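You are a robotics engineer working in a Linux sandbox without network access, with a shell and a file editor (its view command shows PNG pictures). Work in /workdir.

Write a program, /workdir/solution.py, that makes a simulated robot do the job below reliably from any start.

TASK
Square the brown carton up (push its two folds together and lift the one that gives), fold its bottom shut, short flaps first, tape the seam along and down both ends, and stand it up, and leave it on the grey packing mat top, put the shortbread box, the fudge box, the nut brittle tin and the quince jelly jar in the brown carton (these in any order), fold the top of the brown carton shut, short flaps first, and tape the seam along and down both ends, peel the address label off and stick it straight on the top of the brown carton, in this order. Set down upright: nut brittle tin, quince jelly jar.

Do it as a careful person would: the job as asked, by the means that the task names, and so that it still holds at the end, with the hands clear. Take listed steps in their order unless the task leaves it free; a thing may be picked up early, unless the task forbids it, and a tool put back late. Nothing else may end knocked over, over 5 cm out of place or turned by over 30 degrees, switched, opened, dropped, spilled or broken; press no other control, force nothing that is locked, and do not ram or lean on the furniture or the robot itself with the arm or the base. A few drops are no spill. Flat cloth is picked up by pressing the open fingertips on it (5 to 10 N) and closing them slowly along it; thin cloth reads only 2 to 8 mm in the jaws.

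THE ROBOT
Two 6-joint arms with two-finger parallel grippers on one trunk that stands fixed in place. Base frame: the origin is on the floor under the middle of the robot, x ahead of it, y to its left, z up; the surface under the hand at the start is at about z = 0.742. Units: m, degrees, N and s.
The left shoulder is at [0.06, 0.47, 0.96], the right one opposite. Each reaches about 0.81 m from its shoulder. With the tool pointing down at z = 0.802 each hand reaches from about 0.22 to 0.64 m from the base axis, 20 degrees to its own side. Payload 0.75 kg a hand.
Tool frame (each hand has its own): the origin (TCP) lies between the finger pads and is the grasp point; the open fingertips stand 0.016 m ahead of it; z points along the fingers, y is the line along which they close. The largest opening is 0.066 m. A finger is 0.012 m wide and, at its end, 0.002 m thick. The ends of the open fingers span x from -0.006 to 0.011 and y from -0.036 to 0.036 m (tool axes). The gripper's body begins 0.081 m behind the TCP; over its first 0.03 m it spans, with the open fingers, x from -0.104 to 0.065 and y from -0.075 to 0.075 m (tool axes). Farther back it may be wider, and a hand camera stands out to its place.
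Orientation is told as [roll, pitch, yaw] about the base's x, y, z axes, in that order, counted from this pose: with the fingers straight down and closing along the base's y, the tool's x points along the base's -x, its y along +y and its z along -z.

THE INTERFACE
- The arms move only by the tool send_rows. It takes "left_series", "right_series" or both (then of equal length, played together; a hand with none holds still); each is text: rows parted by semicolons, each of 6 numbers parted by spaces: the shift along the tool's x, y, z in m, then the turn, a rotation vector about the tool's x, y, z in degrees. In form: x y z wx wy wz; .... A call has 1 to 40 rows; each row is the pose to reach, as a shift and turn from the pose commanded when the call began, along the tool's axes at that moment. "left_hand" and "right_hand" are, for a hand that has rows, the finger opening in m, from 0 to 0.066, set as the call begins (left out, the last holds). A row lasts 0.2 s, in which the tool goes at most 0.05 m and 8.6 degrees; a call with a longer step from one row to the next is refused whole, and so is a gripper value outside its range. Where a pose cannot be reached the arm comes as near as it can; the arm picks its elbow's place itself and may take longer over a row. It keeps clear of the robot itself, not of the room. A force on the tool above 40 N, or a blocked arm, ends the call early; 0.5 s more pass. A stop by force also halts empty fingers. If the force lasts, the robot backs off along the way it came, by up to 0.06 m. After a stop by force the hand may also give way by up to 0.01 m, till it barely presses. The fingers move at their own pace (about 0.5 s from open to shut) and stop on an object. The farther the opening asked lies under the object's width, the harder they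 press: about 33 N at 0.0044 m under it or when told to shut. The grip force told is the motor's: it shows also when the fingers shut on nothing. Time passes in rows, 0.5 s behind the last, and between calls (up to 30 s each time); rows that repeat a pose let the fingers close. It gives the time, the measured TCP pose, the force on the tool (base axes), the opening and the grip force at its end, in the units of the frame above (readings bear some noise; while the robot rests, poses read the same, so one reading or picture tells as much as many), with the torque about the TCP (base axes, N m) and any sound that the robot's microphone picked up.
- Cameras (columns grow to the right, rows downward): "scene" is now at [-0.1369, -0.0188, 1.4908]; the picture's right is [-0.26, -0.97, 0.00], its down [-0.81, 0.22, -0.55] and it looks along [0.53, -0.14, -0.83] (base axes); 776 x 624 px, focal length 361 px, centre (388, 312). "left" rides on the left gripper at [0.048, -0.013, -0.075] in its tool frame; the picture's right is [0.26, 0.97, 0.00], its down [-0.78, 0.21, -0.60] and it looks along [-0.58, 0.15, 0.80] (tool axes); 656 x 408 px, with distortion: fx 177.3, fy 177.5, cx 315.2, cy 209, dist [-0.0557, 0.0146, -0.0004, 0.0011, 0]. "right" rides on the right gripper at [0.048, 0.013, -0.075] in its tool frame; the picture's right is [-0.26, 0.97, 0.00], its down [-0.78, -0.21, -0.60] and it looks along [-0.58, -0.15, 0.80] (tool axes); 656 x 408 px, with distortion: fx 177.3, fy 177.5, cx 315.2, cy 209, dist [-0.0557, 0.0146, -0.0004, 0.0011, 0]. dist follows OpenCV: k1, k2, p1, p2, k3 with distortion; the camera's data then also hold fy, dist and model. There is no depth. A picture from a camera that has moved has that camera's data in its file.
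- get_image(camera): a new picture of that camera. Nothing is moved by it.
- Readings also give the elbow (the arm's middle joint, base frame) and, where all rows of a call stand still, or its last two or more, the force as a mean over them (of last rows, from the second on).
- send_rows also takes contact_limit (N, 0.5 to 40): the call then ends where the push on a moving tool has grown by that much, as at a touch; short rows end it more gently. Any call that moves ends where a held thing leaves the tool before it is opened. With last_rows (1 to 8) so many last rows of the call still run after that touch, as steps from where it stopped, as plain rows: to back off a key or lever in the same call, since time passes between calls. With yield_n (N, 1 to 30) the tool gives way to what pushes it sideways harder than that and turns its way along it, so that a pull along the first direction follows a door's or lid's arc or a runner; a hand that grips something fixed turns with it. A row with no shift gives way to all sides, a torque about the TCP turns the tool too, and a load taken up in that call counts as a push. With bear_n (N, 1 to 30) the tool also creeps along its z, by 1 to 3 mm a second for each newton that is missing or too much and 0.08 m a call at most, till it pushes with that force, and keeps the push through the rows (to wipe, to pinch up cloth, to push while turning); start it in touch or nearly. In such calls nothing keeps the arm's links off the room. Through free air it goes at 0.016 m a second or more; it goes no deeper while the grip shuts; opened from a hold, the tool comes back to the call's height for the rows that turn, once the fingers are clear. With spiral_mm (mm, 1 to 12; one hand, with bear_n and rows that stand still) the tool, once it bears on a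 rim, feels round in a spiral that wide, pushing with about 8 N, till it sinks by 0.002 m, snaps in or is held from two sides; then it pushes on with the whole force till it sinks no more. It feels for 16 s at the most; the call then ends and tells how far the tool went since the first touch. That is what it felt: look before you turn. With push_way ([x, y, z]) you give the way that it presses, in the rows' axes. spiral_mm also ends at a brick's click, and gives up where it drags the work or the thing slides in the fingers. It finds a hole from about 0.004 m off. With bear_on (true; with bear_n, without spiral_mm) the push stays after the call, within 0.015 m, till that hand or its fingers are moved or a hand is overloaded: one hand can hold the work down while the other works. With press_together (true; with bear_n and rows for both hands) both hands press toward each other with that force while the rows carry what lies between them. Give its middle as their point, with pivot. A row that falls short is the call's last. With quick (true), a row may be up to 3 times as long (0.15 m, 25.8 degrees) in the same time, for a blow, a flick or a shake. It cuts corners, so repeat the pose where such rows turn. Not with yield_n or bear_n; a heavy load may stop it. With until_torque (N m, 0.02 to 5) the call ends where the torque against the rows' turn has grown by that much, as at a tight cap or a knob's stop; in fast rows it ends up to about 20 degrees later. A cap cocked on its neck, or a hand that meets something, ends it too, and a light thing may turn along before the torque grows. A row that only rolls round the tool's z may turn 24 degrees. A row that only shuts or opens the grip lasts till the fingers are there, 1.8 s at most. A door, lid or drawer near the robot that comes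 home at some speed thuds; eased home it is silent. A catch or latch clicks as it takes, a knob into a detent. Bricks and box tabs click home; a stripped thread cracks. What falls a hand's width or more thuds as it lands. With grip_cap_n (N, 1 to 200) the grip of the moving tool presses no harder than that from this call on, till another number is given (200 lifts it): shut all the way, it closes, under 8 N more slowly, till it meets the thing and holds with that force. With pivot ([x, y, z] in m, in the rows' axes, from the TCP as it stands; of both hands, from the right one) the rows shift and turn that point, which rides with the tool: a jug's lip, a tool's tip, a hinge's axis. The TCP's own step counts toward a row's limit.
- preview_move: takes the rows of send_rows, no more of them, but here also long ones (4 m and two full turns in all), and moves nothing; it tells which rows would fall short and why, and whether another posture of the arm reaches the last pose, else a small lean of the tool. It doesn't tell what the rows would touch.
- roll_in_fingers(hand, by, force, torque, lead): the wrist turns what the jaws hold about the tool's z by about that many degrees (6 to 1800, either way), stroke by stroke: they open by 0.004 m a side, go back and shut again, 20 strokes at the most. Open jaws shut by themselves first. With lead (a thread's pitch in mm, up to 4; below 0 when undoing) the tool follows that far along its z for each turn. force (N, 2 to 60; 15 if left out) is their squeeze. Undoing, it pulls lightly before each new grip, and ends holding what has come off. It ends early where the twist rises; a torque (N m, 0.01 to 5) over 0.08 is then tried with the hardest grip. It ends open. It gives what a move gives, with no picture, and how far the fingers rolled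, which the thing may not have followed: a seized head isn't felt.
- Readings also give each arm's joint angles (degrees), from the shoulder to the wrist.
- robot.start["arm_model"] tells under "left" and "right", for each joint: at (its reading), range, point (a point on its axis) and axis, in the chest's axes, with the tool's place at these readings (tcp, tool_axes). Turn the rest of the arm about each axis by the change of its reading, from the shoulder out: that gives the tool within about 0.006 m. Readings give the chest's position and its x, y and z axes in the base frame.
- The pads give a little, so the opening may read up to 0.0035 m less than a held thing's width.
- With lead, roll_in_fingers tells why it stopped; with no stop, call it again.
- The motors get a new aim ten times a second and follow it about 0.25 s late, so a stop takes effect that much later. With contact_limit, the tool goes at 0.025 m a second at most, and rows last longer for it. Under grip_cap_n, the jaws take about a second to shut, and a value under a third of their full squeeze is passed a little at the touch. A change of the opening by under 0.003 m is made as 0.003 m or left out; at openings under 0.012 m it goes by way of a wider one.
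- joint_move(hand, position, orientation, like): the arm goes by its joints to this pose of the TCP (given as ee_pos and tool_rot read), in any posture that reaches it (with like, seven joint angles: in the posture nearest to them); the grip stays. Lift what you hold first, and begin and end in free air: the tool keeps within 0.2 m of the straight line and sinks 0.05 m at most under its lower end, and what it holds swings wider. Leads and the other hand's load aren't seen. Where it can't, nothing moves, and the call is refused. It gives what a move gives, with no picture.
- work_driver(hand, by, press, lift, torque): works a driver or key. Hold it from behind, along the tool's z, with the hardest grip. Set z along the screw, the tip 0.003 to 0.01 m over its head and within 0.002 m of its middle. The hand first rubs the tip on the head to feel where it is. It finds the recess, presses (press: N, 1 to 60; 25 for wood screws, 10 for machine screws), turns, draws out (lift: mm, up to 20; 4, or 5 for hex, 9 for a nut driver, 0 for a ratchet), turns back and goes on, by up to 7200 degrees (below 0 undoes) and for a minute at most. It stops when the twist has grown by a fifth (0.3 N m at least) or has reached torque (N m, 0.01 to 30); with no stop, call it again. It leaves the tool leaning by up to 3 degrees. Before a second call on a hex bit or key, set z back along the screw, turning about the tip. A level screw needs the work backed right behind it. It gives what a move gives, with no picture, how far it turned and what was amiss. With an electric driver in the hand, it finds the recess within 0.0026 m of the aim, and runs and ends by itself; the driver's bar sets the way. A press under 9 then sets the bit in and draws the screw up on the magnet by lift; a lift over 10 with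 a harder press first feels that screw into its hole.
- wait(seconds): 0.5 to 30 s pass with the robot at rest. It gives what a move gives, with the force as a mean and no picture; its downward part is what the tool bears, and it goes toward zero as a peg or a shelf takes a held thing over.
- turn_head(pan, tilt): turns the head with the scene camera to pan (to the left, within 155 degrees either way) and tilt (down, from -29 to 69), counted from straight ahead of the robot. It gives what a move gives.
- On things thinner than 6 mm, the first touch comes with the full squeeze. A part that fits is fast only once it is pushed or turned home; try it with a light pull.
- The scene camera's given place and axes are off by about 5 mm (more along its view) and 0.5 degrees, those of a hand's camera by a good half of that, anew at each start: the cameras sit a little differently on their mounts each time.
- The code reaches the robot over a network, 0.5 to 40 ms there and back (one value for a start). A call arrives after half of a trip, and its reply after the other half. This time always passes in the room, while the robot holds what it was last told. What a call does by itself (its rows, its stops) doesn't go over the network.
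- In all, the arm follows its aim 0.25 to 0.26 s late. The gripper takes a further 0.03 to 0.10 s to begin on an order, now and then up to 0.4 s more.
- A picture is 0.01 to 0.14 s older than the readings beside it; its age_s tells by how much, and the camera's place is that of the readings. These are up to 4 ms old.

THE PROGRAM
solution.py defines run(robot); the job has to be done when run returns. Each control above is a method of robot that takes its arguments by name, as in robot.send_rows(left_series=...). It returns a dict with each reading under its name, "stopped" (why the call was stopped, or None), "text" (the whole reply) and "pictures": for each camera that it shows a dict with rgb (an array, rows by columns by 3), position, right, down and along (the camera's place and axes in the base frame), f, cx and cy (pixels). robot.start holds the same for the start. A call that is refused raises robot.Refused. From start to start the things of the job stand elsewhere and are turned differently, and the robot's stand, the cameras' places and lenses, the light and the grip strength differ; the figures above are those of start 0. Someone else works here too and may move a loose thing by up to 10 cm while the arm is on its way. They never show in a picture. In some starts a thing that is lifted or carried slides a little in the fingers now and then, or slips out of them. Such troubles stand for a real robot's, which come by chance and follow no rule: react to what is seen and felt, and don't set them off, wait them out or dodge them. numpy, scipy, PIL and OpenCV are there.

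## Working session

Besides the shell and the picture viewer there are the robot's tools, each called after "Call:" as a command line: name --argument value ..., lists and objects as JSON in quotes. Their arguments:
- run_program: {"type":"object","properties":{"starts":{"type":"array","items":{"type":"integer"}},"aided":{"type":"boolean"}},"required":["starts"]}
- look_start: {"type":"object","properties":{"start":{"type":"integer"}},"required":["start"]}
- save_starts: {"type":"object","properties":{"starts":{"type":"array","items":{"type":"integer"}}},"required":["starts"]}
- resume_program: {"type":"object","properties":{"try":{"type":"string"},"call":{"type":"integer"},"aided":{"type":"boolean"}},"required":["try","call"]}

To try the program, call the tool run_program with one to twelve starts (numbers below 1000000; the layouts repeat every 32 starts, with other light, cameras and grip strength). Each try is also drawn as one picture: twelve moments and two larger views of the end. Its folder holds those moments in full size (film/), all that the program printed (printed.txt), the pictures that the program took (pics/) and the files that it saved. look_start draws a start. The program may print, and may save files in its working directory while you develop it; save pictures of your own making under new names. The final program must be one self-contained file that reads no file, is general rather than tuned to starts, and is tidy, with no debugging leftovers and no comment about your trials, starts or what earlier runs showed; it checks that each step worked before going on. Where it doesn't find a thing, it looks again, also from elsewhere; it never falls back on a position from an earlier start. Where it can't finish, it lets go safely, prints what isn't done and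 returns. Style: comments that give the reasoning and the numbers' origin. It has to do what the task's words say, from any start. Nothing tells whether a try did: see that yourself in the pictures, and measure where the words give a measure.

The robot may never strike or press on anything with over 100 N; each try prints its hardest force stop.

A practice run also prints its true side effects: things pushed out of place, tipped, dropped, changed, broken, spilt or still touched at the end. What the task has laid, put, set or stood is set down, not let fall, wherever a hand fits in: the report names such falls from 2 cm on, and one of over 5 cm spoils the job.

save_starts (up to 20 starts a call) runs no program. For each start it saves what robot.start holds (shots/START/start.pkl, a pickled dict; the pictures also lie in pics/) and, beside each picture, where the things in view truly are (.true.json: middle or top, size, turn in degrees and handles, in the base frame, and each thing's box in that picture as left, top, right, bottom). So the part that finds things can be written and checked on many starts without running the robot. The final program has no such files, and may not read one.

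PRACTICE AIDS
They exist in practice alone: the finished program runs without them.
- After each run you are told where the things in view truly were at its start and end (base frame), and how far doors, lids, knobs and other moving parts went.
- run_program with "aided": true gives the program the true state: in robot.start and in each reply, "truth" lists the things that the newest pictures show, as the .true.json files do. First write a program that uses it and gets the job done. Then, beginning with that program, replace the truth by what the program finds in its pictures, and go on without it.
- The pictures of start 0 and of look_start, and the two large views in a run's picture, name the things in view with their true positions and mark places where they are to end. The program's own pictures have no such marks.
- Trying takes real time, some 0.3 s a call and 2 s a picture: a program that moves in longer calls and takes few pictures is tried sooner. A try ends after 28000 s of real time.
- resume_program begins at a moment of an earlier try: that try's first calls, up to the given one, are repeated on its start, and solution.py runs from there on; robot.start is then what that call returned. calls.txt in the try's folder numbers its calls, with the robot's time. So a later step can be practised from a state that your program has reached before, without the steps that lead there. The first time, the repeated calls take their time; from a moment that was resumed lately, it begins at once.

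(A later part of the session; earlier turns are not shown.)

```bash
cd /workdir && cat dev/carton.py dev/see.py
```

```text
# ---------------------------------------------------------------- the carton

LONG, SHORT, FLAP, BOARD, SLOT = 0.22, 0.15, 0.075, 0.004, 0.002
HINGE = (0.051, 0.047)  # long and short flaps hinge this far from the walls' middle


CUBE = np.array(list(product((-1, 1), repeat=3)))


def vertices(middles, axes, halves):
    """The eight corners of each of some blocks."""
    return middles[:, None] + (CUBE * halves[:, None]) @ axes.transpose(0, 2, 1)


class Carton:
    """Where the carton is and how it is folded.

    Its x runs along a long wall and its z toward the end that is being worked on. Walls 0 to 3
    go round z, the long ones first and third; `skew` is the angle inside corner 0. Flap angles
    (0 straight, 90 shut) are listed for the +z end, then for the other end.
    """

    def __init__(self, centre, R, skew=90.0, flaps=np.zeros(8)):
        self.centre, self.R, self.skew, self.flaps = vec(*centre), R, skew, vec(*flaps)

    def but(self, **changes):
        return Carton(**{**vars(self), **changes})

    @property
    def yaw(self):
        return heading(self.R[:, 0])

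    def corner(self, i):
        along, across = ((-1, -1), (1, -1), (1, 1), (-1, 1))[i % 4]
        return self.centre + self.R @ (along * LONG * EX + across * SHORT * flat(self.skew)) / 2

    def wall(self, i):
        """Middle of the wall's inner face, its direction and its outward normal."""
        a, b = self.corner(i), self.corner(i + 1)
        return (a + b) / 2, unit(b - a), np.cross(unit(b - a), self.R[:, 2])

    def flap(self, i, angle=None):
        """Middle of the hinge, the way from there to the free edge, and the outer face's normal."""
        middle, _, out = self.wall(i)
        end = self.R[:, 2] * (1 if i < 4 else -1)
        angle = self.flaps[i] if angle is None else angle
        return (middle + end * HINGE[i % 2] + out * BOARD / 2,
                end * cos(angle) - out * sin(angle), out * cos(angle) + end * sin(angle))

    def boards(self):
        """Middles, axes and half sizes of the four walls and the eight flaps."""
        along = np.array([EX, flat(self.skew), -EX, -flat(self.skew)] * 3)
        out = along[:, [1, 0, 2]] * (1, -1, 0)
        end = np.repeat([EZ, EZ, -EZ], 4, axis=0)
        angle = np.radians(np.r_[np.zeros(4), self.flaps])[:, None]
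        way, normal = end * np.cos(angle) - out * np.sin(angle), out * np.cos(angle) + end * np.sin(angle)
        length, hinge = np.tile((LONG, SHORT), 6), np.tile(HINGE, 6)
        middles = (out * BOARD - np.roll(along * length[:, None], -1, axis=0)) / 2
        middles[4:] += (end * hinge[:, None] + way * FLAP / 2)[4:]
        halves = np.column_stack([length / 2, hinge, np.full(12, BOARD / 2)])
        halves[4:, 0] -= SLOT
        halves[4:, 1] = FLAP / 2
        return self.centre + middles @ self.R.T, self.R @ np.stack([along, way, normal], axis=2), halves

    def lowest(self):
        return vertices(*self.boards())[..., 2].min()

    def grounded(self):
        return self.but(centre=self.centre + (MAT - self.lowest()) * EZ)

    def folded(self, angle, *which):
        return self.but(flaps=[angle if i in which else now for i, now in enumerate(self.flaps)])

    def moved(self, x, y, yaw):
        """The standing carton elsewhere; a half turn makes no odds to it, so it turns the short way."""
        return self.but(centre=(x, y, self.centre[2]), R=rz(self.yaw + wrap(yaw - self.yaw, 180)))

    def from_other_end(self):
        """The same carton, with its z toward the other end."""
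        return Carton(self.centre, self.R @ rx(180), 180 - self.skew, self.flaps[[6, 5, 4, 7, 2, 1, 0, 3]])

    def is_near(self, other, distance, angle):
        return np.linalg.norm(self.centre - other.centre) < distance and np.linalg.norm(turn_between(self.R, other.R)) < angle

    def lid(self):
        """The middle of the shut end's outside, and the way along its seam toward the robot."""
        return self.centre + (HINGE[0] + BOARD / 2) * EZ, self.R[:, 0] * -np.sign(self.R[0, 0])

    def side_of(self, flaps, hand):
        """Which of these flaps faces this hand's side."""
        return max(flaps, key=lambda i: self.wall(i)[2] @ (EY if hand == "left" else -EY))

    def __call__(self, points):
        """The carton as an obstacle."""
        return np.min([outside(*(np.abs((points - middle) @ axes) - half).T)
                       for middle, axes, half in zip(*self.boards())], axis=0)


def lying(x, y, yaw, skew):
    """The carton on a long wall, x along `yaw` and its z to the right of that."""
    return Carton((x, y, MAT + BOARD + SHORT * sin(skew) / 2), rz(yaw) @ rx(90), skew)


def on_end(x, y, yaw, skew=90.0, legs=FLAP):
    """The carton with its z up, standing on its lower flaps' edges or (legs=0) on a shut end."""
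    return Carton((x, y, MAT + max(legs, BOARD / 2) + HINGE[0]), rz(yaw), skew, [0] * 4 + [0 if legs else 90] * 4)


# ---------------------------------------------------------------- pictures

def blur(image, sigma):
    return cv2.GaussianBlur(image, (0, 0), sigma)


def sample(image, pixels):
    """Values between the pixels; 0 beyond the picture."""
    where = np.float32(pixels).reshape(-1, 1, 2)
    parts = [cv2.remap(image, where[i:i + 30000], None, cv2.INTER_LINEAR) for i in range(0, len(where), 30000)]
    return np.concatenate(parts).reshape(pixels.shape[:-1] + image.shape[2:])


def climb(score, start, steps, finest):
    """Pattern search for the highest score; the steps halve down to `finest` of their first size."""
    best, at, size = score(start), vec(*start), 1.0
    while size >= finest:
        before = best
        for step in np.diag(steps)[np.nonzero(steps)] * size:
            for way in (step, -step):
                tried = best
                while (value := score(at + way)) > best:
                    best, at = value, at + way
                if best > tried:
                    break
        if best == before:
            size /= 2
    return best, at


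class View:
    """A picture freed of its lens's distortion, with its camera's pose."""

    def __init__(self, picture):
        self.focal, self.middle = vec(picture["f"], picture.get("fy", picture["f"])), vec(picture["cx"], picture["cy"]) - 0.5
        axes = np.column_stack([picture["right"], picture["down"], picture["along"]])
        self.pose = self.told = vec(*picture["position"]), Rotation.from_matrix(axes).as_matrix()
        rgb = picture["rgb"]
        if picture.get("dist") is not None:
            rgb = cv2.undistort(rgb, np.vstack([np.column_stack([np.diag(self.focal), self.middle]), EZ]), vec(*picture["dist"]))
        self.rgb = np.float32(rgb)
        self.free = np.ones(rgb.shape[:2], np.float32)  # 0 where the robot is in the way

    def project(self, points, pose=None):
        p, R = pose or self.pose
        local = (points - p) @ R
        return self.middle + self.focal * local[..., :2] / np.maximum(local[..., 2:], 0.005)

    def onto(self, pixels, height):
        """Where the rays of these pixels meet a level plane."""
        rays = np.insert((pixels - self.middle) / self.focal, 2, 1.0, axis=-1) @ self.pose[1].T
        return self.pose[0] + rays * (height - self.pose[0][2]) / np.minimum(rays[..., 2:], -0.01)

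    def normals(self, points, along, pose=None):
        """Pixels of points on lines, and the lines' right-hand normals in the picture."""
        pixels = self.project(points, pose)
        run = self.project(points + 0.001 * along, pose) - pixels
        return pixels, run[..., ::-1] * (-1, 1) / (np.linalg.norm(run, axis=-1, keepdims=True) + 1e-9)

    def hide(self, solids, margin):
        """Mark what lies behind these convex solids."""
        covered = np.zeros(self.free.shape, np.uint8)
        for points in solids:
            cv2.fillConvexPoly(covered, cv2.convexHull(np.int32(self.project(points).clip(-9999, 9999))), 1)
        self.free[cv2.dilate(covered, np.ones((2 * margin + 1,) * 2, np.uint8)) > 0] = 0


class Stencil:
    """Evidence for a thing (-1 to 1 for each pixel) in a window around `point`, at twice the picture's size."""

    def __init__(self, view, evidence, point, radius):
        self.view = view
        half = int(radius * view.focal[0] / np.linalg.norm(point - view.pose[0]) * 2)
        self.origin = view.project(point) - half / 2
        grid = np.float32(self.origin + np.dstack(np.meshgrid(np.arange(2 * half), np.arange(2 * half))) / 2)
        self.evidence = cv2.remap(np.float32(evidence * view.free), grid, None, cv2.INTER_LINEAR)

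    def mask(self, solids):
        mask = np.zeros(self.evidence.shape, np.uint8)
        for points in solids:
            hull = cv2.convexHull(np.float32((self.view.project(points) - self.origin) * 2))
            cv2.fillConvexPoly(mask, np.int32(hull * 16), 1, cv2.LINE_8, 4)
        return mask

    def cover(self, solids):
        """The evidence inside the outline of these convex solids, in pixels."""
        mask = self.mask(solids)
        return cv2.mean(self.evidence, mask)[0] * cv2.countNonZero(mask) / 4


def finger_solids(pose, opening):
    """Both fingers as wedges, cut off ahead of the hand's camera, and grown by 2 mm."""
    wedge = np.array([(x, y, z) for z, xs, ys in ((0.018, (-0.008, 0.013), (-0.002, 0.006)), (-0.06, (-0.026, 0.048), (-0.002, 0.034)))
                      for x in xs for y in ys]) + (0, opening / 2, 0)
    return [pose[0] + (wedge * (1, side, 1)) @ pose[1].T for side in (1, -1)]


def arm_solids(hand, pose, q, opening):
    """Fingers, rail, camera with bracket, wrist and forearm, each roughly convex."""
    elbow, wrist = links(hand, q)[:2]
    root, parts = pose[0] - 0.11 * pose[1][:, 2], outline(*pose)
    rail = np.vstack([parts[:28], pose[0] + CUBE * (0.03, 0.065, 0.01) @ pose[1].T - 0.068 * pose[1][:, 2]])
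    return (finger_solids(pose, opening) + [rail, np.vstack([parts[28:], parts[28:] - 0.03 * pose[1][:, 2]])]
            + [np.vstack([a + 0.035 * CUBE, b + 0.03 * CUBE]) for a, b in ((wrist, root), (wrist, elbow))])


# ---------------------------------------------------------------- the mat as a yardstick
# The joints read up to 3 degrees off, which puts a fingertip 2 cm from where it is read. But these
# errors stay the same for a whole job, so pictures of the mat's edges from a few postures give them away.

MAT_HALF = vec(0.15, 0.21)


def mat_edges(x, y, yaw):
    """Points along the mat's edges, anticlockwise, and the edges' directions."""
    corners = np.array([(-1, -1), (1, -1), (1, 1), (-1, 1), (-1, -1)]) * MAT_HALF
    points = np.vstack([np.linspace(a, b, 32)[1:-1] for a, b in zip(corners, corners[1:])])
    along = np.repeat([EX, EY, -EX, -EY], 30, axis=0)
    return vec(x, y, MAT) + np.insert(points, 2, 0.0, axis=1) @ rz(yaw).T, along @ rz(yaw).T


def warmth(view, sigma):
    """Log of red over blue: wood and card are 0.75 warmer than the mat in any light."""
    smooth = np.log(blur(view.rgb, sigma) + 8)
    return smooth[..., 0] - smooth[..., 2]


def edge_score(view, warm, pixels, normals):
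    rise = sample(warm, pixels + 3 * normals) - sample(warm, pixels - 3 * normals)
    return (rise.clip(-0.1, 0.5) * sample(view.free, pixels + 3 * normals) * sample(view.free, pixels - 3 * normals)).sum(axis=-1)


def trace_mat(view, edges, pose, reach):
    """Which edge points are seen, and the pixel and normal of each, within `reach` of where they are expected."""
    pixels, normals = view.normals(*edges, pose)
    offsets = np.arange(-reach - 2, reach + 2.1, 0.5)
    line = pixels[:, None] + offsets[:, None] * normals[:, None]
    level, warm, free = (sample(image, line) for image in (blur(view.rgb[..., 0] - view.rgb[..., 2], 0.7), warmth(view, 0.7), view.free))
    rise = (level[:, 6:-2] - level[:, 2:-6]) * (warm[:, 8:] - warm[:, :-8] > 0.25) * (free[:, 8:] * free[:, :-8] > 0.99)
    peak = (rise * np.exp(-(offsets[4:-4] / reach) ** 2 / 2)).argmax(axis=1).clip(1, rise.shape[1] - 2)
    before, top, after = (rise[np.arange(len(peak)), peak + i] for i in (-1, 0, 1))
    seen = (before > 0) & (after > 0) & (top >= before) & (top > after)
    offset = offsets[4 + peak] + 0.25 * (after - before) / np.maximum(2 * top - before - after, 1e-6)
    return np.nonzero(seen)[0], (pixels + offset[:, None] * normals)[seen], normals[seen]


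def misfit(view, points, pose, trace):
    return ((view.project(points[trace[0]], pose) - trace[1]) * trace[2]).sum(axis=1)


def register(view, edges):
    """Trace the mat's edges in a view whose pose may be off by 8 degrees; None if they are not clear."""
    warm = warmth(view, 2.5)
    turns = [vec(0, 0, 0, *w) for w in product(range(-8, 9, 2), range(-8, 9, 2), range(-6, 7, 3))]
    by = max(turns, key=lambda by: edge_score(view, warm, *view.normals(*edges, nudged(view.pose, by))) - 0.2 * np.linalg.norm(by))
    for reach in (9, 6, 4, 3):
        trace = trace_mat(view, edges, nudged(view.pose, by), reach)
        if len(trace[0]) < 25:
            return None
        fit = least_squares(lambda by: np.r_[misfit(view, edges[0], nudged(view.pose, by), trace), by[:3] / 0.02, by[3:] / 6],
                            by, loss="cauchy", f_scale=reach / 6, x_scale=[0.003] * 3 + [1] * 3)
        by = fit.x
    good = np.abs(fit.fun[:-6]) < 0.7
    plausible = np.linalg.norm(by[:3]) < 0.04 and np.linalg.norm(by[3:]) < 10
    return [part[good] for part in trace] if plausible and good.sum() >= 25 else None


def find_mat(view):
    """The mat's middle and turn, from a search over all of the table that both arms reach."""
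    warm = warmth(view, 2.0)
    shifts = np.array([(x, y, 0) for x in np.arange(0.3, 0.66, 0.008) for y in np.arange(-0.45, 0.2, 0.008)])
    found = []
    for yaw in (-8, -4, 0, 4, 8):
        points, along = mat_edges(0, 0, yaw)
        scores = edge_score(view, warm, *view.normals(points + shifts[:, None], along))
        found.append((scores.max(), *shifts[scores.argmax(), :2], yaw))
    return climb(lambda at: edge_score(view, warm, *view.normals(*mat_edges(*at))), max(found)[1:], (0.004, 0.004, 2), 0.1)[1]


def adjust(mat, scene, shots):
    """Fit the mat's place, the scene camera's error and each arm's errors to all traces at once.

    `scene` is (view, trace) and `shots` lists (hand, joints, view, trace). Each arm has its nine
    errors and six for its camera's mount. The spreads are those given for this robot.
    """
    arm_spread = [1.5] * 6 + [0.003] * 3 + [0.003] * 3 + [0.3] * 3
    spread = vec(0.05, 0.05, 5, 0.005, 0.005, 0.008, 0.5, 0.5, 0.5, *arm_spread, *arm_spread)
    arms = {hand: Arm(hand) for hand in HANDS}

    def misfits(x):
        points, errors = mat_edges(*mat + x[:3])[0], dict(zip(HANDS, x[9:].reshape(2, 15)))
        for hand in HANDS:
            arms[hand].error = errors[hand][:9]
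        return [misfit(scene[0], points, nudged(scene[0].told, x[3:9]), scene[1])] + [
            misfit(view, points, nudged(arms[hand].truly(view.told, q), errors[hand][9:]), trace) for hand, q, view, trace in shots]

    while True:
        # Neighbouring edge points err alike, so they count as good to 0.6 pixels though they scatter by 0.15.
        x = spread * least_squares(lambda u: np.r_[np.concatenate(misfits(u * spread)) / 0.6, u], np.zeros(len(spread)), method="lm").x
        errors = [np.sqrt(np.mean(part ** 2)) for part in misfits(x)[1:]]
        note("adjust", np.round(errors, 2))
        if not shots or max(errors) < 0.6:
            return mat + x[:3], x[3:9], dict(zip(HANDS, x[9:].reshape(2, 15))), shots
        shots = [shot for shot, error in zip(shots, errors) if error < max(errors)]


CAMERA_AT = {"left": vec(0.048, -0.013, -0.075), "right": vec(0.048, 0.013, -0.075)}
CAMERA_ALONG = {"left": vec(-0.58, 0.15, 0.80), "right": vec(-0.58, -0.15, 0.80)}


def in_view(hand, pose, point):
    """Whether a point is well inside the hand camera's picture, and beyond the fingers."""
    way = unit(pose[1].T @ (point - pose[0]) - CAMERA_AT[hand])
    return way @ CAMERA_ALONG[hand] > cos(38) and way[0] > -0.45


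HEAD = {"pan": -5, "tilt": 50}
PARK = {"left": (vec(0.28, 0.40, 1.08), aim(-15, 10)), "right": (vec(0.28, -0.48, 1.08), aim(0, 10))}


def look(b, camera="scene", pan=None):
    """A new view, its pose corrected and the robot marked in it. With `pan` the head looks aside for it."""
    if pan is not None:
        b.robot.turn_head(**{**HEAD, "pan": pan})
    view = View(b.picture(camera))
    if pan is not None:
        b.robot.turn_head(**HEAD)
    view.pose = nudged(view.told if camera == "scene" else b.arm[camera].truly(view.told, b.joints(camera)), b.mount[camera])
    for hand in HANDS:
        solids = arm_solids(hand, b.pose(hand), b.joints(hand), b.opening(hand))
        view.hide(solids[:2] if hand == camera else solids, 3)
    return view


def sighting_poses(hand, mat, count):
    """Postures as unlike each other as can be, high over the table, from which the hand sees the mat."""
    def surroundings(points):
        return np.minimum(points[:, 2] - 0.88, mat[0] + 0.2 - points[:, 0])

    found = []
    for x, y, turned, tilt, roll in product((0.28, 0.46), (-0.15, 0.05, 0.25), (-60, -20, 20, 60), (10, 35, 65), range(-160, 200, 40)):
        p = vec(x, mat[1] + y, 0.98)
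        R = aim(heading(p - SHOULDER[hand]) + turned, tilt, roll)
        if in_view(hand, (p, R), vec(*mat[:2], MAT)):
            q = rate_route(hand, [(p, R)], [surroundings], least=10)[1]
            found += [] if q is None else [q]
    found, chosen = np.array(found), [0]
    while len(chosen) < count:
        chosen.append(cdist(np.exp(1j * np.radians(found)).view(float) * np.repeat((3, 3, 3, 1, 1.5, 1), 2),
                            np.exp(1j * np.radians(found[chosen])).view(float) * np.repeat((3, 3, 3, 1, 1.5, 1), 2)).min(axis=1).argmax())
    return list(found[chosen])


def calibrate(b):
    """Find the mat, then learn from its edges how far off the cameras and the joints' readings are."""
    b.robot.turn_head(**HEAD)
    park(b, *HANDS)
    for pan in (None, -20, 10):
        scene = look(b, pan=pan)
        mat = find_mat(scene)
        if traced := register(scene, mat_edges(*mat)):
            break
    else:
        raise Stuck("the packing mat is not to be seen")
    shots = []
    for hand in HANDS:
        postures = sighting_poses(hand, mat, 18)
        # The carton hides much of the mat, so some pictures are of no use; seven good ones are plenty.
        while postures and sum(shot[0] == hand for shot in shots) < 7:
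            q = postures.pop(np.argmin([np.abs(q - b.arm[hand].q).max() for q in postures[:max(1, len(postures) - 10)]]))
            if b.by_joints(hand, q):
                b.wait(0.5)
                view = look(b, hand)
                trace = register(view, mat_edges(*mat))
                shots += [(hand, b.joints(hand), view, trace)] if trace else []
                note('shot', hand, q.round(), trace and len(trace[0]))
        park(b, hand)
    b.mat, b.mount["scene"], errors, kept = adjust(mat, (scene, traced), shots)
    note('calibration', (mat, scene, traced, shots), b.mat, b.mount['scene'], errors, kept)
    for hand in HANDS:
        if sum(shot[0] == hand for shot in kept) < 4:
            raise Stuck("the %s hand's camera does not make out the mat" % hand)
        b.arm[hand].error, b.mount[hand] = errors[hand][:9], errors[hand][9:]
    b.take_over(HANDS)
```

```bash
cd /workdir && cat dev/find.py dev/thing.py
```

```text
# ---------------------------------------------------------------- finding things

# A block's twelve edges: the two axes whose faces meet there, the signs of these faces, the edge's own axis.
BLOCK_EDGES = np.array([(a, b, sa, sb, 3 - a - b) for a, b in ((0, 1), (0, 2), (1, 2)) for sa in (1, -1) for sb in (1, -1)])


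def seen_edges(blocks, eye, ridges=False):
    """Points on the blocks' unhidden outlines, and the piece of edge that each stands for."""
    middles, axes, halves = blocks
    local = np.einsum("bi,bij->bj", eye - middles, axes)
    a, b, sa, sb, c = BLOCK_EDGES.T
    first, second = local[:, a] * sa > halves[:, a], local[:, b] * sb > halves[:, b]
    block, edge = np.nonzero((first | second if ridges else first ^ second) & (halves[:, c] > BOARD))
    arms = (axes * halves[:, None]).transpose(0, 2, 1)
    run = arms[block, c[edge]]
    points = middles[block] + arms[block, a[edge]] * sa[edge, None] + arms[block, b[edge]] * sb[edge, None]
    points = (points[:, None] + np.linspace(-0.9, 0.9, 10)[:, None] * run[:, None]).reshape(-1, 3)
    rays = (points - eye) @ axes
    near, far = ((sign * np.sign(rays) * (halves[:, None] - 0.0002) - local[:, None]) / (rays + 1e-12) for sign in (-1, 1))
    seen = ~(near.max(axis=2) < np.minimum(far.min(axis=2), 1)).any(axis=0)
    return points[seen], np.repeat(run / 5, 10, axis=0)[seen]


class Edges:
    """Where the picture's colour steps, and in which direction: as a doubled angle, so that either sign counts."""

    def __init__(self, view):
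        self.view = view
        r, g, b = np.moveaxis(np.log(blur(view.rgb, 0.6) + 20), 2, 0)
        # Card and wood differ more in hue than in brightness, and hue is grainier.
        dy, dx = np.gradient(np.array([g, blur(2.5 * (r - g), 0.7), blur(1.5 * (b - g), 0.7)]), axis=(1, 2))
        size = np.sqrt((dx ** 2 + dy ** 2).sum(axis=0))
        field = np.dstack([(dx ** 2 - dy ** 2).sum(axis=0), (2 * dx * dy).sum(axis=0)]) / ((size + 1e-6) * (size + 0.1))[..., None]
        # Taking off the local mean leaves nothing of the wood's grain.
        self.fine, self.coarse = ((blur(field, sigma) - blur(field, 5)) * view.free[..., None] for sigma in (0.5, 1.8))

    def along(self, points, pieces, coarse=False):
        """The length (pixels) of these pieces of edge, weighted by how clearly each shows."""
        pixels = self.view.project(points)
        u, v = np.moveaxis(self.view.project(points + pieces) - pixels, -1, 0)
        field = sample(self.coarse if coarse else self.fine, pixels)
        return ((field[..., 0] * (v * v - u * u) - 2 * field[..., 1] * u * v) / (np.hypot(u, v) + 1e-6)).sum(axis=-1)

    def length(self, points, pieces):
        """The length (pixels) of as much of these pieces as is in view."""
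        pixels = self.view.project(points)
        return np.linalg.norm(self.view.project(points + pieces) - pixels, axis=1) @ sample(self.view.free, pixels).clip(0.3)


def card_evidence(view, mat):
    """1 where something warm covers the mat, -1 on all that is grey or cool, 0 on what may be wood."""
    on_mat = np.zeros(view.free.shape, np.uint8)
    cv2.fillConvexPoly(on_mat, cv2.convexHull(np.int32(view.project(mat_edges(*mat)[0]).round())), 1)
    on_mat = cv2.erode(on_mat, np.ones((3, 3), np.uint8)) > 0
    warm = warmth(view, 0.7)
    evidence = ((warm - np.percentile(warm[on_mat & (view.free > 0)], 6) - 0.35) / 0.15).clip(-1, 1)
    return np.where(on_mat, evidence, np.minimum(evidence, 0))


def find_carton(view, mat, guesses, reach=0.12, turns=range(-30, 31, 6)):
    """From guesses at how the carton stands and is folded: the best fit, and the share of its edges that show."""
    edges, eye = Edges(view), view.pose[0]
    stencil = Stencil(view, card_evidence(view, mat), guesses[0].centre, 0.4)

    def score(carton, guess, coarse=True):
        # A flap seen edge on shows little of its angle, so it costs a little to stray from the guess.
        blocks = carton.boards()
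        return (edges.along(*seen_edges(blocks, eye), coarse) * (2.2 if coarse else 1) + 0.06 * stencil.cover(vertices(*blocks))
                - 0.3 * np.abs(carton.flaps - guess.flaps).sum())

    def varied(carton, by):
        return carton.but(centre=carton.centre + (*by[:2], 0), R=rz(by[2]) @ carton.R, skew=abs(carton.skew + by[3]),
                          flaps=carton.flaps + (*by[4:], 0, 0, 0, 0)).grounded()

    def refined(carton, guess, steps, finest, coarse=True):
        return varied(carton, climb(lambda by: score(varied(carton, by), guess, coarse), np.zeros(8), steps, finest)[1])

    grid = np.arange(-reach, reach + 0.001, 0.007)
    shifts = np.array([(x, y, 0) for x in grid for y in grid if math.hypot(x, y) <= reach])
    fits = []
    for guess in guesses:
        peaks, upright = [], guess.R[2, 2] > 0.9
        for turned in turns:
            points, pieces = seen_edges(varied(guess, vec(0, 0, turned, 0, 0, 0, 0, 0)).boards(), eye)
            scores = edges.along(points[::2] + shifts[:, None], pieces[::2], True)
            for _ in range(3):
                best = shifts[scores.argmax()]
                peaks.append(varied(guess, vec(*best[:2], turned, 0, 0, 0, 0, 0)))
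                scores[np.linalg.norm(shifts - best, axis=1) < 0.02] = -np.inf
        for carton in [guess] + sorted(peaks, key=lambda peak: -score(peak, guess))[:2]:
            carton = refined(carton, guess, (0.004, 0.004, 2, 4, 0, 0, 0, 0), 0.5)
            for i in range(4) if upright else ():
                carton = max((carton.folded(carton.flaps[i] + by, i) for by in range(-48, 49, 6)), key=lambda option: score(option, guess))
            fits.append((refined(carton, guess, (0.004, 0.004, 2, 4, *[5 * upright] * 4), 0.5), guess))
    carton, guess = max(fits, key=lambda fit: score(*fit) - 150 * np.linalg.norm(fit[0].centre - fit[1].centre))
    carton = refined(carton, guess, (0.002, 0.002, 1, 2, *[3 * (guess.R[2, 2] > 0.9)] * 4), 0.2, False)
    outlines = seen_edges(carton.boards(), eye)
    return carton, edges.along(*outlines) / edges.length(*outlines)


def circle(pose, radius, count=36):
    """Points round a circle in a frame's x-y plane, and the piece of edge that each stands for."""
    ring = np.array([flat(angle) for angle in np.arange(count) * 360 / count])
    return pose[0] + radius * ring @ pose[1].T, 2 * math.pi * radius / count * np.cross(EZ, ring) @ pose[1].T


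def tints(view, mat):
    """Redness, blueness, brightness and what parts brown (above 0) from yellow.

    They are logarithms, counted from the mat's grey so as to be free of the light and the camera.
    """
    logs = np.log(blur(view.rgb, 0.8) + 8)
    spots = vec(*mat[:2], MAT) + np.array([(x, y, 0) for x in np.linspace(-0.145, 0.145, 30) for y in np.linspace(-0.205, 0.205, 40)])
    pixels = view.project(spots)
    found = sample(logs, pixels)[sample(view.free, pixels) > 0.99]
    warm = found[:, 0] - found[:, 2]
    r, g, b = np.moveaxis(logs - np.median(found[warm < np.percentile(warm, 6) + 0.15], axis=0), 2, 0)
    return r - g, b - g, g, r - g + 0.4 * (b - g)


# ---------------------------------------------------------------- goods, label feeder and tape gun

SIZES = {"nut brittle tin": (0.051, 0.051, 0.062), "quince jelly jar": (0.048, 0.048, 0.058),
         "fudge box": (0.075, 0.05, 0.036), "shortbread box": (0.11, 0.046, 0.04),
         "label feeder": (0.118, 0.12, 0.075), "tape gun": (0.108, 0.108, 0.058)}
GOODS = list(SIZES)[:4]

# Colours as ranges of the tints (see there), wide enough for glare and shade.
WHITE, BLUE = ((-0.1, 0.12), (-0.12, 0.1), (0.35, 9)), ((-9, 0.15), (0.1, 9), (-9, 0.2))
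YELLOW, ORANGE = ((-0.1, 0.3), (-9, -0.14), (0.28, 9), (-9, -0.03)), ((0.15, 9), (-9, -0.15), (-9, 0.3))
PINK, ROSE = ((0, 0.45), (-0.1, 0.1), (0.25, 9)), ((0.25, 0.6), (-0.2, 0.1), (-9, 0.35))
MINT, GREEN = ((-9, -0.03), (-0.25, 0.05), (0.1, 9)), ((-9, -0.08), (-0.45, 0), (-9, 0.3))
DARK, RED = ((-0.08, 0.1), (-0.1, 0.08), (-9, 0.15)), ((0.45, 9), (-0.22, 0.1), (-9, 0.4))
COLOURS = dict(zip(SIZES, ((WHITE, BLUE), (YELLOW, ORANGE), (PINK, ROSE), (MINT, GREEN), (WHITE, DARK), (RED, RED))))


class Thing:
    """A box or can that stands at (x, y) on `floor`, its length along `yaw`."""

    def __init__(self, name, x=0.0, y=0.0, yaw=0.0, floor=TABLE, lean=0.0):
        self.name, self.foot, self.yaw, self.size = name, vec(x, y, floor), yaw, vec(*SIZES[name])
        self.lean = lean  # about its length, while it is being set down
        self.round = self.size[0] == self.size[1]
        self.top = self.foot + self.size[2] * EZ

    def at(self, x, y, yaw):
        return type(self)(self.name, x, y, yaw, self.foot[2])

    def points(self, xs, ys, z):
        return self.foot + np.array(list(product(xs, ys, [z]))) @ rz(self.yaw).T

    def yaws(self):
        return [0] if self.round else range(0, 180, 15)

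    def __call__(self, points):
        """The thing as an obstacle."""
        x, y, z = np.abs((points - self.foot) @ rz(self.yaw)).T
        half, above = self.size / 2, points[:, 2] - self.top[2]
        return outside(np.hypot(x, y) - half[0], above) if self.round else outside(x - half[0], y - half[1], above)

    def rim(self):
        """Points round its foot."""
        ring = np.array([flat(a) for a in range(0, 360, 15)])
        ring = ring if self.round else (ring * 1.5).clip(-1, 1)
        return self.foot + (ring * self.size / 2) @ rz(self.yaw).T

    def patches(self, eye):
        """Points of its two colours: on its top, and on the sides that face the eye."""
        rim = self.rim()
        top = self.top + np.vstack([(rim[::2] - self.foot) * 0.8, (rim[::4] - self.foot) * 0.4])
        ahead = rim[self(rim + 0.01 * unit((eye - self.foot) * (1, 1, 0)) + 0.01 * EZ) > 0.006]
        return top, np.vstack([ahead[i::2] + share * self.size[2] * EZ for i, share in enumerate((0.25, 0.6))])

    def edges(self, eye):
        if self.round:
            return circle((self.top, np.eye(3)), self.size[0] / 2)
        return seen_edges(((self.foot + self.top)[None] / 2, rz(self.yaw)[None], self.size[None] / 2), eye, True)

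    def azimuths(self, hand):
        """The ways in which the fingers may lean with the jaws across its width, the handiest first."""
        reach = heading(self.foot - SHOULDER[hand])
        return [reach + a for a in (0, 30, -30, 60, -60, 90, -90)] if self.round else [reach + wrap(self.yaw - reach, 180)]

    def grasp(self, azimuth, tilt, roll):
        """High up, so that the gripper's rail stays above the carton's walls."""
        lean = turn(self.lean * flat(self.yaw))
        height = self.size[2] - (0.008 if self.round else 0.004)
        return self.foot + lean[:, 2] * height + abs(sin(self.lean)) * self.size[1] / 2 * EZ, lean @ aim(azimuth, tilt, roll)


LABEL, OVERHANG = vec(0.114, 0.076), 0.024


class Feeder(Thing):
    """The label lies on its top and overhangs the end from which `yaw` points."""

    def yaws(self):
        return range(0, 360, 12)

    def label(self):
        return self.top - (self.size[0] / 2 + OVERHANG - LABEL[0] / 2) * flat(self.yaw)

    def patches(self, eye):
        return (self.points((-0.078, -0.05, -0.02, 0.005, 0.026), (-0.033, 0.033), self.size[2]),
                np.vstack([self.points((-0.035, 0, 0.04), (-0.052, 0.052), self.size[2]), self.points([0.046], (-0.025, 0, 0.025), self.size[2])]))

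    def edges(self, eye):
        body = self.points([0.0045], [0], 0.0365)[0]  # a thin bar stands ahead of it
        return seen_edges((np.array([body, self.label()]), np.array([rz(self.yaw)] * 2),
                           np.array([(0.107, 0.118, 0.073), (*LABEL, 0.001)]) / 2), eye)


# The gun's frame: origin in the roll's middle, x toward the roller, z along the roll's axle.
ROLL_RADIUS, HUB_RADIUS, ROLL_SIDE, AXLE = 0.054, 0.0365, 0.026, 0.029
HANDLE, HANDLE_HALF = vec(-0.1257, -0.0265, 0), vec(0.064, 0.0095, 0.017)
ROLLER, ROLLER_RADIUS = vec(0.103, -0.058, 0), 0.0125
GUN_GRIP = vec(-0.093, -0.027, -0.003)


class Gun(Thing):
    """The tape gun lying on its side, with (x, y) under its roll's middle."""

    def yaws(self):
        return range(0, 360, 8)

    def frame(self):
        return self.foot + AXLE * EZ, rz(self.yaw)

    def __call__(self, points):
        x, y, z = ((points - self.frame()[0]) @ self.frame()[1]).T
        return np.min([super().__call__(points), outside(np.abs(x + 0.037) - 0.155, np.abs(y + 0.027) - 0.012, z - 0.02),
                       outside(np.abs(x - 0.083) - 0.035, np.abs(y + 0.045) - 0.028, z - AXLE)], axis=0)

    def patches(self, eye):
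        return (self.points((-0.018, 0, 0.018), (-0.018, 0, 0.018), AXLE + ROLL_SIDE),
                self.points(np.linspace(-0.18, -0.075, 9), [HANDLE[1]], AXLE + 0.012))

    def edges(self, eye):
        p, R = self.frame()
        parts = [circle((p + ROLL_SIDE * EZ, R), radius) for radius in (HUB_RADIUS, ROLL_RADIUS)]
        parts.append(seen_edges(((p + R @ HANDLE)[None], R[None], HANDLE_HALF[None]), eye))
        return [np.vstack(part) for part in zip(*parts)]


def blank(name):
    return {"label feeder": Feeder, "tape gun": Gun}.get(name, Thing)(name)


def refine_thing(edges, thing, reach):
    """The thing's place within `reach` (m), by its edges alone; and the share of them that shows."""
    def score(at, coarse=False):
        return edges.along(*thing.at(*at).edges(edges.view.pose[0]), coarse)

    turns = 0 if len(thing.yaws()) == 1 else 3
    grid = np.linspace(-reach, reach, 2 * math.ceil(reach / 0.003) + 1)
    shifts = np.array(list(product(grid, grid, [0])))
    starts = []
    for turned in sorted({-2 * turns, -turns, 0, turns, 2 * turns}):
        points, pieces = thing.at(*thing.foot[:2], thing.yaw + turned).edges(edges.view.pose[0])
        scores = edges.along(points + shifts[:, None], pieces, True)
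        starts.append((scores.max(), *(thing.foot + shifts[scores.argmax()])[:2], thing.yaw + turned))
    value, at = climb(score, max(starts)[1:], (0.0015, 0.0015, turns / 2), 0.2)
    return thing.at(*at), value / edges.length(*thing.at(*at).edges(edges.view.pose[0]))


def find_thing(view, mat, thing, taken=()):
    """Search the table for the thing's two colours, and confirm by its edges. Gives it and a score up to 1, or None."""
    tint, edges, eye = tints(view, mat), Edges(view), view.pose[0]
    likeness = [np.float32((1 + np.min([np.minimum(t - low, high - t) for t, (low, high) in zip(tint, colour)], axis=0) / 0.06).clip(-0.5, 1) * view.free)
                for colour in COLOURS[thing.name]]

    def colour_score(thing, shifts=np.zeros((1, 3))):
        first, second = (sample(image, view.project(points + shifts[:, None])).mean(axis=1) for image, points in zip(likeness, thing.patches(eye)))
        return (first + second + np.minimum(first, second)) / 3

    shifts = np.array(list(product(np.arange(-0.21, 0.27, 0.007), np.arange(-0.5, 0.5, 0.007), [0])))
    for solid in taken:
        shifts = shifts[solid(shifts + (*mat[:2], thing.top[2] - 0.02)) > 0.01]
    scores = np.array([colour_score(thing.at(*mat[:2], yaw), shifts) for yaw in thing.yaws()])
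    found = []
    for _ in range(3):
        turned, place = np.unravel_index(scores.argmax(), scores.shape)
        scores[:, np.linalg.norm(shifts - shifts[place], axis=1) < 0.04] = -1
        option, shown = refine_thing(edges, thing.at(*(mat + shifts[place])[:2], thing.yaws()[turned]), 0.009)
        found.append((option, (colour_score(option)[0] + 2 * shown) / 2))
    return max(found, key=lambda option: option[1])


def find_hold(view, prior):
    """How the gun sits in the hand, and how well that explains the picture; the view's pose is in tool axes.

    The narrow fingers let it slip, pivot about the jaws' line and rock between them. Rays through a
    grid of pixels are cast at a plain model: the red hub, the orange roll and the red handle.
    """
    pixels = np.dstack(np.meshgrid(np.arange(20, 480, 6.0), np.arange(4, 330, 6.0))).reshape(-1, 2)
    colour = sample(blur(view.rgb, 1.5), pixels)
    r, g, b = np.log(colour + 8).T
    lit = ((colour[:, 0] - 40) / 30).clip(0, 1)  # the black fingers tell nothing
    red = (np.minimum(r - g - 0.12, 0.8 * (r - g) - (g - b)) / 0.08).clip(-1, 1) * lit
    orange = (np.minimum(g - b - 0.3, r - g - 0.12) / 0.1).clip(-1, 1).clip(None, -red) * lit
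    rays = np.insert((pixels - view.middle) / view.focal, 2, 1.0, axis=1)
    rays = rays / np.linalg.norm(rays, axis=1, keepdims=True) @ view.pose[1].T

    def hold(by):
        return GUN_GRIP + (by[0], 0, by[1]), rz(by[3]) @ aim(0, by[2], 180)

    def score(by):
        p, R = hold(by)
        eye, way = p + R @ view.pose[0], rays @ R.T

        def within(radius, bottom):
            first, last = ((z - eye[2]) / np.minimum(way[:, 2], -0.001) for z in (ROLL_SIDE, bottom))
            depth = (-way[:, :2] @ eye[:2] / (way[:, :2] ** 2).sum(axis=1)).clip(first, last)
            return ((radius - np.hypot(*(eye[:2] + depth[:, None] * way[:, :2]).T)) / 0.001 + 0.5).clip(0, 1)

        hub, roll = within(HUB_RADIUS, ROLL_SIDE), within(ROLL_RADIUS, -ROLL_SIDE)
        near, far = ((HANDLE + sign * np.sign(way) * HANDLE_HALF - eye) / way for sign in (-1, 1))
        handle = ((far.min(axis=1) - near.max(axis=1)) / 0.004).clip(0, 1)
        # A slip across the handle looks much like a pivot but is far rarer, so it has to be plain to be believed.
        return red @ np.maximum(hub, handle * (1 - roll)) + orange @ (roll * (1 - hub)) - (by[0] / 0.002) ** 2 - (by[1] / 0.0002) ** 2

    p, R = prior
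    start = vec(p[0] - GUN_GRIP[0], p[2] - GUN_GRIP[2], math.degrees(math.atan2(R[0, 2], -R[2, 2])), 0)
    start = max((start + (0, 0, pivot, rock) for pivot in (-20, -10, 0, 10, 20) for rock in (-10, 0, 10)), key=score)
    steps = vec(0.004, 0.0005, 5, 5)
    fit = minimize(lambda u: -score(start + u * steps), np.zeros(4), method="Nelder-Mead",
                   options={"initial_simplex": np.eye(5)[:, 1:], "xatol": 0.02, "fatol": 0.5})
    return hold(start + fit.x * steps), -fit.fun / (red.clip(0).sum() + orange.clip(0).sum() + 1)
```

```bash
cd /workdir && sed -n 1,330p dev/steps.py
```

```text
# ---------------------------------------------------------------- looking

def see_carton(b, *guesses):
    """Where the carton is now. If it does not show clearly, search wider, then with the head turned."""
    for pan, search in ((None, {}), (None, {"reach": 0.2, "turns": range(-90, 91, 6)}), (-20, {"reach": 0.2, "turns": range(-90, 91, 6)})):
        with_head = look(b, pan=pan)
        carton, shown = find_carton(with_head, b.mat, guesses or [b.carton], **search)
        note('carton', b, with_head, guesses or [b.carton], carton, shown)
        if shown > 0.08:
            b.carton = carton
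            return carton
    raise Stuck("the carton is not to be made out")


def see_things(b, *names):
    for name in names:
        b.things.pop(name, None)
    missing = list(names)
    for pan in (None, 15, -25):
        view = look(b, pan=pan)
        if b.carton:
            view.hide(vertices(*b.carton.boards()), 0)
        for name in list(missing):
            thing, score = find_thing(view, b.mat, blank(name), b.things.values())
            note('thing', b, view, thing, score)
            if score > 0.5:
                b.things[name] = thing
                missing.remove(name)
        if not missing:
            return
    raise Stuck("the %s is not to be seen" % missing[0])


def recheck(b, hand, thing):
    """The thing as the hand above it sees it: someone may have moved it meanwhile."""
    view = look(b, hand)
    found, shown = refine_thing(Edges(view), thing, 0.009)
    note('recheck', b, view, found, shown)
    if shown < 0.12:
        raise Stuck("the %s is not where it was" % thing.name)
    return found


# ---------------------------------------------------------------- common moves

def raised(pose, by):
    return pose[0] + by * EZ, pose[1]


def backed(pose, by):
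    return pose[0] - by * pose[1][:, 2], pose[1]


def park(b, *hands):
    for hand in hands:
        if np.linalg.norm(b.goal(hand)[0] - PARK[hand][0]) > 0.05:
            b.jump(hand, *PARK[hand], like=solve_joints(hand, *PARK[hand]))


def withdraw(b):
    """After a step that went wrong: let go, back off the way the fingers point, rise and park."""
    b.holding = False
    b.take_over(HANDS)
    for hand in HANDS:
        pose = b.pose(hand)
        if pose[0][2] < 1.0:
            try:
                b.grip(hand, min(0.066, b.opening(hand) + 0.012))
                b.move(hand, backed(raised(pose, 0.01), 0.04), step=0.015)
                b.move(hand, raised(backed(pose, 0.04), 0.1))
            except Stuck as trouble:
                print("while backing off:", trouble)
    park(b, *HANDS)


def take_positions(b, plan):
    """Bring the hands to their routes' starts and see that the carton is still there. Gives the routes side by side."""
    carton = b.carton
    for hand, (route, q, _) in plan.items():
        b.jump(hand, *route[0][:2], like=q)
    if not see_carton(b).is_near(carton, 0.012, 6):
        raise Stuck("the carton is not where it was")
    b.carton = carton
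    return [dict(zip(plan, poses)) for poses in zip(*[route for route, _, _ in plan.values()])]


def finish(b, *guesses):
    park(b, *HANDS)
    return see_carton(b, *guesses)


# ---------------------------------------------------------------- putting the carton up

def drag_flat(b, target):
    """Slide the flat carton under the open right hand's fingertips: they hold better on it than it does on the mat."""
    carton = b.carton

    def drag_the_carton(tilt, near, turned):
        spot = carton.centre + carton.R @ vec(0.01, 0.004, near)
        R = aim(heading(spot - SHOULDER["right"]) + turned - wrap(target.yaw - carton.yaw) / 2, tilt)
        start = put(spot, R, fingertip())
        end = placed((target.centre, target.R), relative((carton.centre, carton.R), start))
        return [raised(start, 0.12), raised(start, 0.012), start, pushing(start, -9 * EZ), pushing(end, -9 * EZ), raised(end, 0.01), raised(end, 0.1)]

    route = take_positions(b, {"right": b.choose("right", drag_the_carton, product((15, 28, 40), (0, 0.04), (0, 20, -20)))})
    b.move_both(route[1:2], {"right": 0.066})
    b.settle("right")
    b.move_both(route[2:5], step=0.008, swing=2.5); show(b, 'dragged')
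    b.move_both(route[5:])
    finish(b, target)


def feel_mat(b, hand, point, R, tip):
    """The height at which this fingertip reads when it is on the mat beside `point`."""
    b.move(hand, put((*point[:2], MAT + 0.015), R, tip))
    b.move(hand, put((*point[:2], MAT), R, tip), step=0.005)
    if not b.press(hand, -EZ, 0.03):
        raise Stuck("the %s hand does not find the mat" % hand)
    return b.where(hand, tip)[2]


def ledge_of(carton):
    """A long flap is 4 mm longer than the short one that lies on it, which leaves a ledge."""
    return carton.corner(0) + carton.R @ vec(0.11, 0, HINGE[0] + FLAP)


def under_fold(carton, angle, turned, floor=MAT, out=0.0):
    """The right hand's lower finger under the right fold, with the short wall there raised by `angle`."""
    along, near = carton.R[:, 0], carton.R[:, 2]
    swing, tilt = turned + min(angle, 60) / 3, 45 + 0.6 * min(angle, 50)
    slope = max(angle, math.degrees(math.atan2(cos(tilt), sin(tilt) * sin(swing))))
    point = carton.corner(1) + 0.03 * near + along * (SHORT * cos(angle) - 0.025 * cos(slope) + BOARD * sin(angle) + out)
    point[2] = floor + max(0.003, SHORT * sin(angle) - 0.025 * sin(slope))
    R = edgewise(heading(-near) + swing, tilt, 1)
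    return put(point, R, lower_tip(R, 0.06))


def open_flat(b):
    """Pin the lower layer by its ledge and lift the right fold until the walls lean over the other way."""
    carton = b.carton

    def pin_the_ledge(turned, tilt):
        R = edgewise(heading(-carton.R[:, 2]) + turned, tilt, -1)
        return [put(ledge_of(carton) + carton.R[:, 2] * out + z * EZ, R, lower_tip(R, 0)) for out, z in ((0.02, 0.1), (0.02, -0.012), (-0.012, -0.012))]

    def lift_the_fold(turned):
        start = under_fold(carton, 0, turned, out=0.04)
        return [raised(start, 0.12), start] + [under_fold(carton, angle, turned) for angle in range(0, 111, 10)]

    plan = {"right": b.choose("right", lift_the_fold, product((50, 40, 60)), enough=4),
            "left": b.choose("left", pin_the_ledge, product((0, -10, -20, -30), (41, 38, 35)), enough=6)}
    R, (turned,) = take_positions(b, plan)[0]["left"][1], plan["right"][2]
    tip = lower_tip(R, 0)
    b.move_both([{}], {"left": 0.0, "right": 0.06})
    mat = feel_mat(b, "left", ledge_of(carton) + 0.02 * carton.R[:, 2], R, tip)
    # The fingertip glides in between the two layers' heights, so that the upper layer stops it over the ledge.
    height = 0.0075
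    for _ in range(4):
        ledge, near = ledge_of(carton), carton.R[:, 2]
        b.move("left", put((*(ledge + 0.03 * near)[:2], mat + height), R, tip), step=0.01)
        b.glide("left", -0.042 * near)
        b.move("left", put((*(ledge - 0.015 * near)[:2], mat - 0.01), R, tip), step=0.005)
        level = b.where("left", tip)[2] - mat
        log('mat', mat, 'ledge', level); show(b, 'pin')
        if FAKE or 0.0015 < level < 0.006:
            break
        height += 0.002 if level < 0.0015 else -0.002
        b.shift("left", 0.035 * EZ)
        b.shift("left", 0.04 * near)
        carton = see_carton(b)
    else:
        raise Stuck("the left fingertip does not come to rest on the ledge")
    carton = see_carton(b)
    p, R = under_fold(carton, 0, turned, out=0.04)
    floor = feel_mat(b, "right", p + R @ lower_tip(R, 0.06), R, lower_tip(R, 0.06))
    b.move("right", *[under_fold(carton, 0, turned, floor + 0.001, out) for out in (0.04, 0.008)], step=0.005); show(b, 'under %.4f' % floor)
    b.move("right", *[under_fold(carton, angle, turned, floor) for angle in (10, 20, 30)], step=0.006); show(b, 'th30')
    b.move("right", *[under_fold(carton, angle, turned, floor) for angle in range(40, 111, 10)], step=0.012); show(b, 'th110')
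    b.wait(5)  # the creases creep while they are held
    b.move("right", *[under_fold(carton, angle, turned, floor) for angle in range(100, 39, -10)], step=0.02)
    b.move_both([{"right": backed(b.goal("right"), 0.05), "left": raised(backed(b.goal("left"), 0.05), 0.01)}])
    b.move_both([{hand: raised(b.goal(hand), 0.12) for hand in HANDS}])
    b.carton = carton.but(skew=50.0, centre=carton.corner(0) + carton.R @ (LONG * EX + SHORT * flat(50)) / 2)
    finish(b, b.carton, carton)


def turning(start, end, gap):
    """Poses of the carton from one rest to another, just clear of the mat in between."""
    poses = [end.but(centre=p, R=R) for p, R in between((start.centre, start.R), (end.centre, end.R), 9)]
    return [pose.but(centre=pose.centre + (MAT + gap - pose.lowest()) * EZ) for pose in poses]


def flap_grip(carton, i, swing, side, offset, bend=0.0):
    """Jaws on flap i, bent outward by `bend`; the fingers cross its edge `swing` off square."""
    hinge, way, normal = carton.flap(i, carton.flaps[i] - bend)
    edge = carton.wall(i)[1]
    return hinge + way * (FLAP - 0.02) + edge * offset, tool(edge * sin(swing) - way * cos(swing), normal, edge * side)


def carry_by_flap(b, hand, flaps, target, lift, offset=0.0):
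    """Pinch one of these flaps and bring the carton to `target`, lifted by `lift` or sliding."""
    carton = b.carton
    way = turning(carton, target, lift)

    def carry_the_carton(i, swing, side, bend):
        # The carton's weight bends the flap by 5 degrees.
        start, end = (flap_grip(pose, i, swing, side, offset, bend) for pose in (carton, target))
        return ([raised(backed(start, 0.06), 0.04), backed(start, 0.06), start]
                + [flap_grip(pose, i, swing, side, offset, 5 if lift else bend) for pose in way] + [end, backed(end, 0.07)])

    options = [(i, swing, side, bend) for swing, bend, side, i in product((0, 15, -15, 25, -25, 35, -35), (0,) if lift else (0, 20), (1, -1), flaps)
               if carton(outline(*flap_grip(carton, i, swing, side, offset, bend))).min() > 0.008]
    route = take_positions(b, {hand: b.choose(hand, carry_the_carton, options, least=-3 if lift else 4)})
    b.move_both(route[1:3], {hand: 0.05}); show(b, 'astride')
    b.grip(hand, 0.0); show(b, 'grip')
    if b.opening(hand) < 0.001 and not FAKE:
        raise Stuck("the %s hand missed the flap" % hand)
    b.move_both(route[3:-2], step=0.02, swing=4); show(b, 'over')
    b.move_both(route[-2:-1], step=0.005); show(b, 'down')
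    b.grip(hand, 0.04)
    b.move_both(route[-1:])
    b.carton = target
    finish(b, target, carton)


def slide(b, x, y, yaw, flaps=range(4)):
    """Bring the standing carton to a place by a pinched flap, in stages where the wrist cannot do it in one."""
    for _ in range(5):
        carton = b.carton
        target = carton.moved(x, y, yaw)
        if carton.is_near(target, 0.015, 5):
            return
        for share, hand in product((1, 0.6, 0.3), ("right", "left")):
            p, R = between((carton.centre, carton.R), (target.centre, target.R), 10)[round(10 * share) - 1]
            try:
                # On its lower flaps' edges it is lifted, since they would fold under.
                carry_by_flap(b, hand, flaps, carton.but(centre=p, R=R), 0.008 if carton.flaps[4] < 45 else 0)
                break
            except NoWay:
                continue
        else:
            return


def push_folds(b, last):
    """Push the two sharp corners of the standing carton together until its skew is `last`, since the creases spring back."""
    carton = b.carton
    skews = np.linspace(carton.skew, last, 10)
    first = max((0, 2), key=lambda i: carton.corner(i)[1])
    plan = {}
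    for hand, i in (("left", first), ("right", 2 - first)):
        def push_a_fold(tilt):
            def at(skew, out=0.0):
                # The corner sinks in between the open fingers, and the carton turns under them by half the change.
                shape = carton.but(skew=skew)
                inward = shape.yaw + skew / 2 + 90 * i
                point = shape.corner(i) + flat(inward) * ((0.026 * cos(skew / 2) - BOARD) / sin(skew / 2) - out) + 0.02 * EZ
                return put(point, aim(inward - 0.14 * (skew - carton.skew), tilt), fingertip())
            start = at(carton.skew, 0.05)
            return [raised(start, 0.15), start] + [at(skew) for skew in (*skews, *skews[-2::-1])] + [raised(start, 0.03), raised(start, 0.15)]
        plan[hand] = b.choose(hand, push_a_fold, product((60, 50, 70, 40)))
    route = take_positions(b, plan)
    b.move_both(route[1:2], {hand: 0.05 for hand in HANDS}); show(b, 'beside')
    b.move_both(route[2:12], step=0.008); show(b, 'over')
    b.wait(6); show(b, 'held')
    b.move_both(route[12:], step=0.015)
    b.carton = carton.but(skew=88.0, R=rz(carton.yaw - 0.5 * (88 - carton.skew)))
    finish(b, b.carton, b.carton.but(skew=70.0))


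# ---------------------------------------------------------------- folding an end shut

def on_flap(carton, i, angle, R, out=0.0):
    """The fingertips on flap i at this angle, pushing unless they stay `out`; they slide toward the hinge so as not to go deep."""
    hinge, way, normal = carton.flap(i, angle)
    lever, bend = np.interp(angle, (0, 90, 135), (0.058, 0.055, 0.045)), angle - carton.flaps[i]
    # What a hinge resists with (N m), as felt: stiff for 25 degrees, then yielding.
    torque = 0 if out else np.interp(bend, (0, 25, 100), (0, 0.13, 0.27)) * (1.45, 1.0)[i % 2]
    return pushing(put(hinge + way * lever + normal * (0.005 + out), R, fingertip()), -normal * torque / lever)


def fold_short_flaps(b):
    """Both at once, so that the carton stays put, and as far in as the goods allow: they spring back by 45 per cent."""
    carton, plan = b.carton, {}
    for hand in HANDS:
        i = carton.side_of((1, 3), hand)
        first = carton.flaps[i]

        def fold_a_short_flap(last, turned, roll):
            def at(angle, out=0.0):
                R = aim(heading(-carton.wall(i)[2]) + turned, np.interp(angle, (-55, 0, 40, 120), (72, 55, 55, last)), roll)
                return on_flap(carton, i, angle, R, out)
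            away = backed(at(first, 0.012), 0.04)
            return ([raised(away, 0.06), away, at(first, 0.012)] + [at(angle) for angle in np.linspace(first, 134, 11)]
                    + [at(75, 0.005), raised(backed(at(75), 0.05), 0.03)])
        others = [other_hand(*[pose[:2] for pose in plan["left"][0][-4:]])] if plan else []
        plan[hand] = b.choose(hand, fold_a_short_flap, product((30, 40), (0, 12, -12), (180, 0)), [carton.folded(135, 1, 3), *others], enough=8)
    route = take_positions(b, plan)
    b.move_both(route[1:3], {hand: 0.04 for hand in HANDS}); show(b, 'beside')
    b.move_both(route[3:9], step=0.008); show(b, 'half')
    b.move_both(route[9:-2], step=0.008); show(b, 'over')
    b.wait(3)
    b.move_both(route[-2:], step=0.02)
    b.carton = carton.folded(75, 1, 3)
    finish(b)


def plan_long_fold(b, hand, also=()):
    carton = b.carton
    i = carton.side_of((0, 2), hand)
    first = carton.flaps[i]

    def fold_a_long_flap(turned, tilt, roll):
        def at(angle, out=0.0):
            R = aim(heading(-carton.wall(i)[2]) + turned, np.interp(angle, (-55, 0), (tilt + 17, tilt)), roll)
            return on_flap(carton, i, angle, R, out)
        away = backed(at(first, 0.012), 0.04)
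        return ([raised(away, 0.06), away, at(first, 0.012)] + [at(angle) for angle in np.linspace(first, 90, 9)]
                + [at(60, 0.005), raised(backed(at(60), 0.05), 0.03)])
    return b.choose(hand, fold_a_long_flap, product((0, 20, -20, 40, -40), (55, 45), (180, 0)), [carton.folded(90, 0, 1, 2, 3), *also], enough=15)


def plan_hold(b, also=()):
    """The left hand presses both long flaps down near the robot's end, a finger either side of the seam."""
    top, seam = b.carton.lid()

    def hold_both_flaps(turned, tilt, roll):
        R = aim(heading(seam) + 180 - turned, tilt, roll)
```

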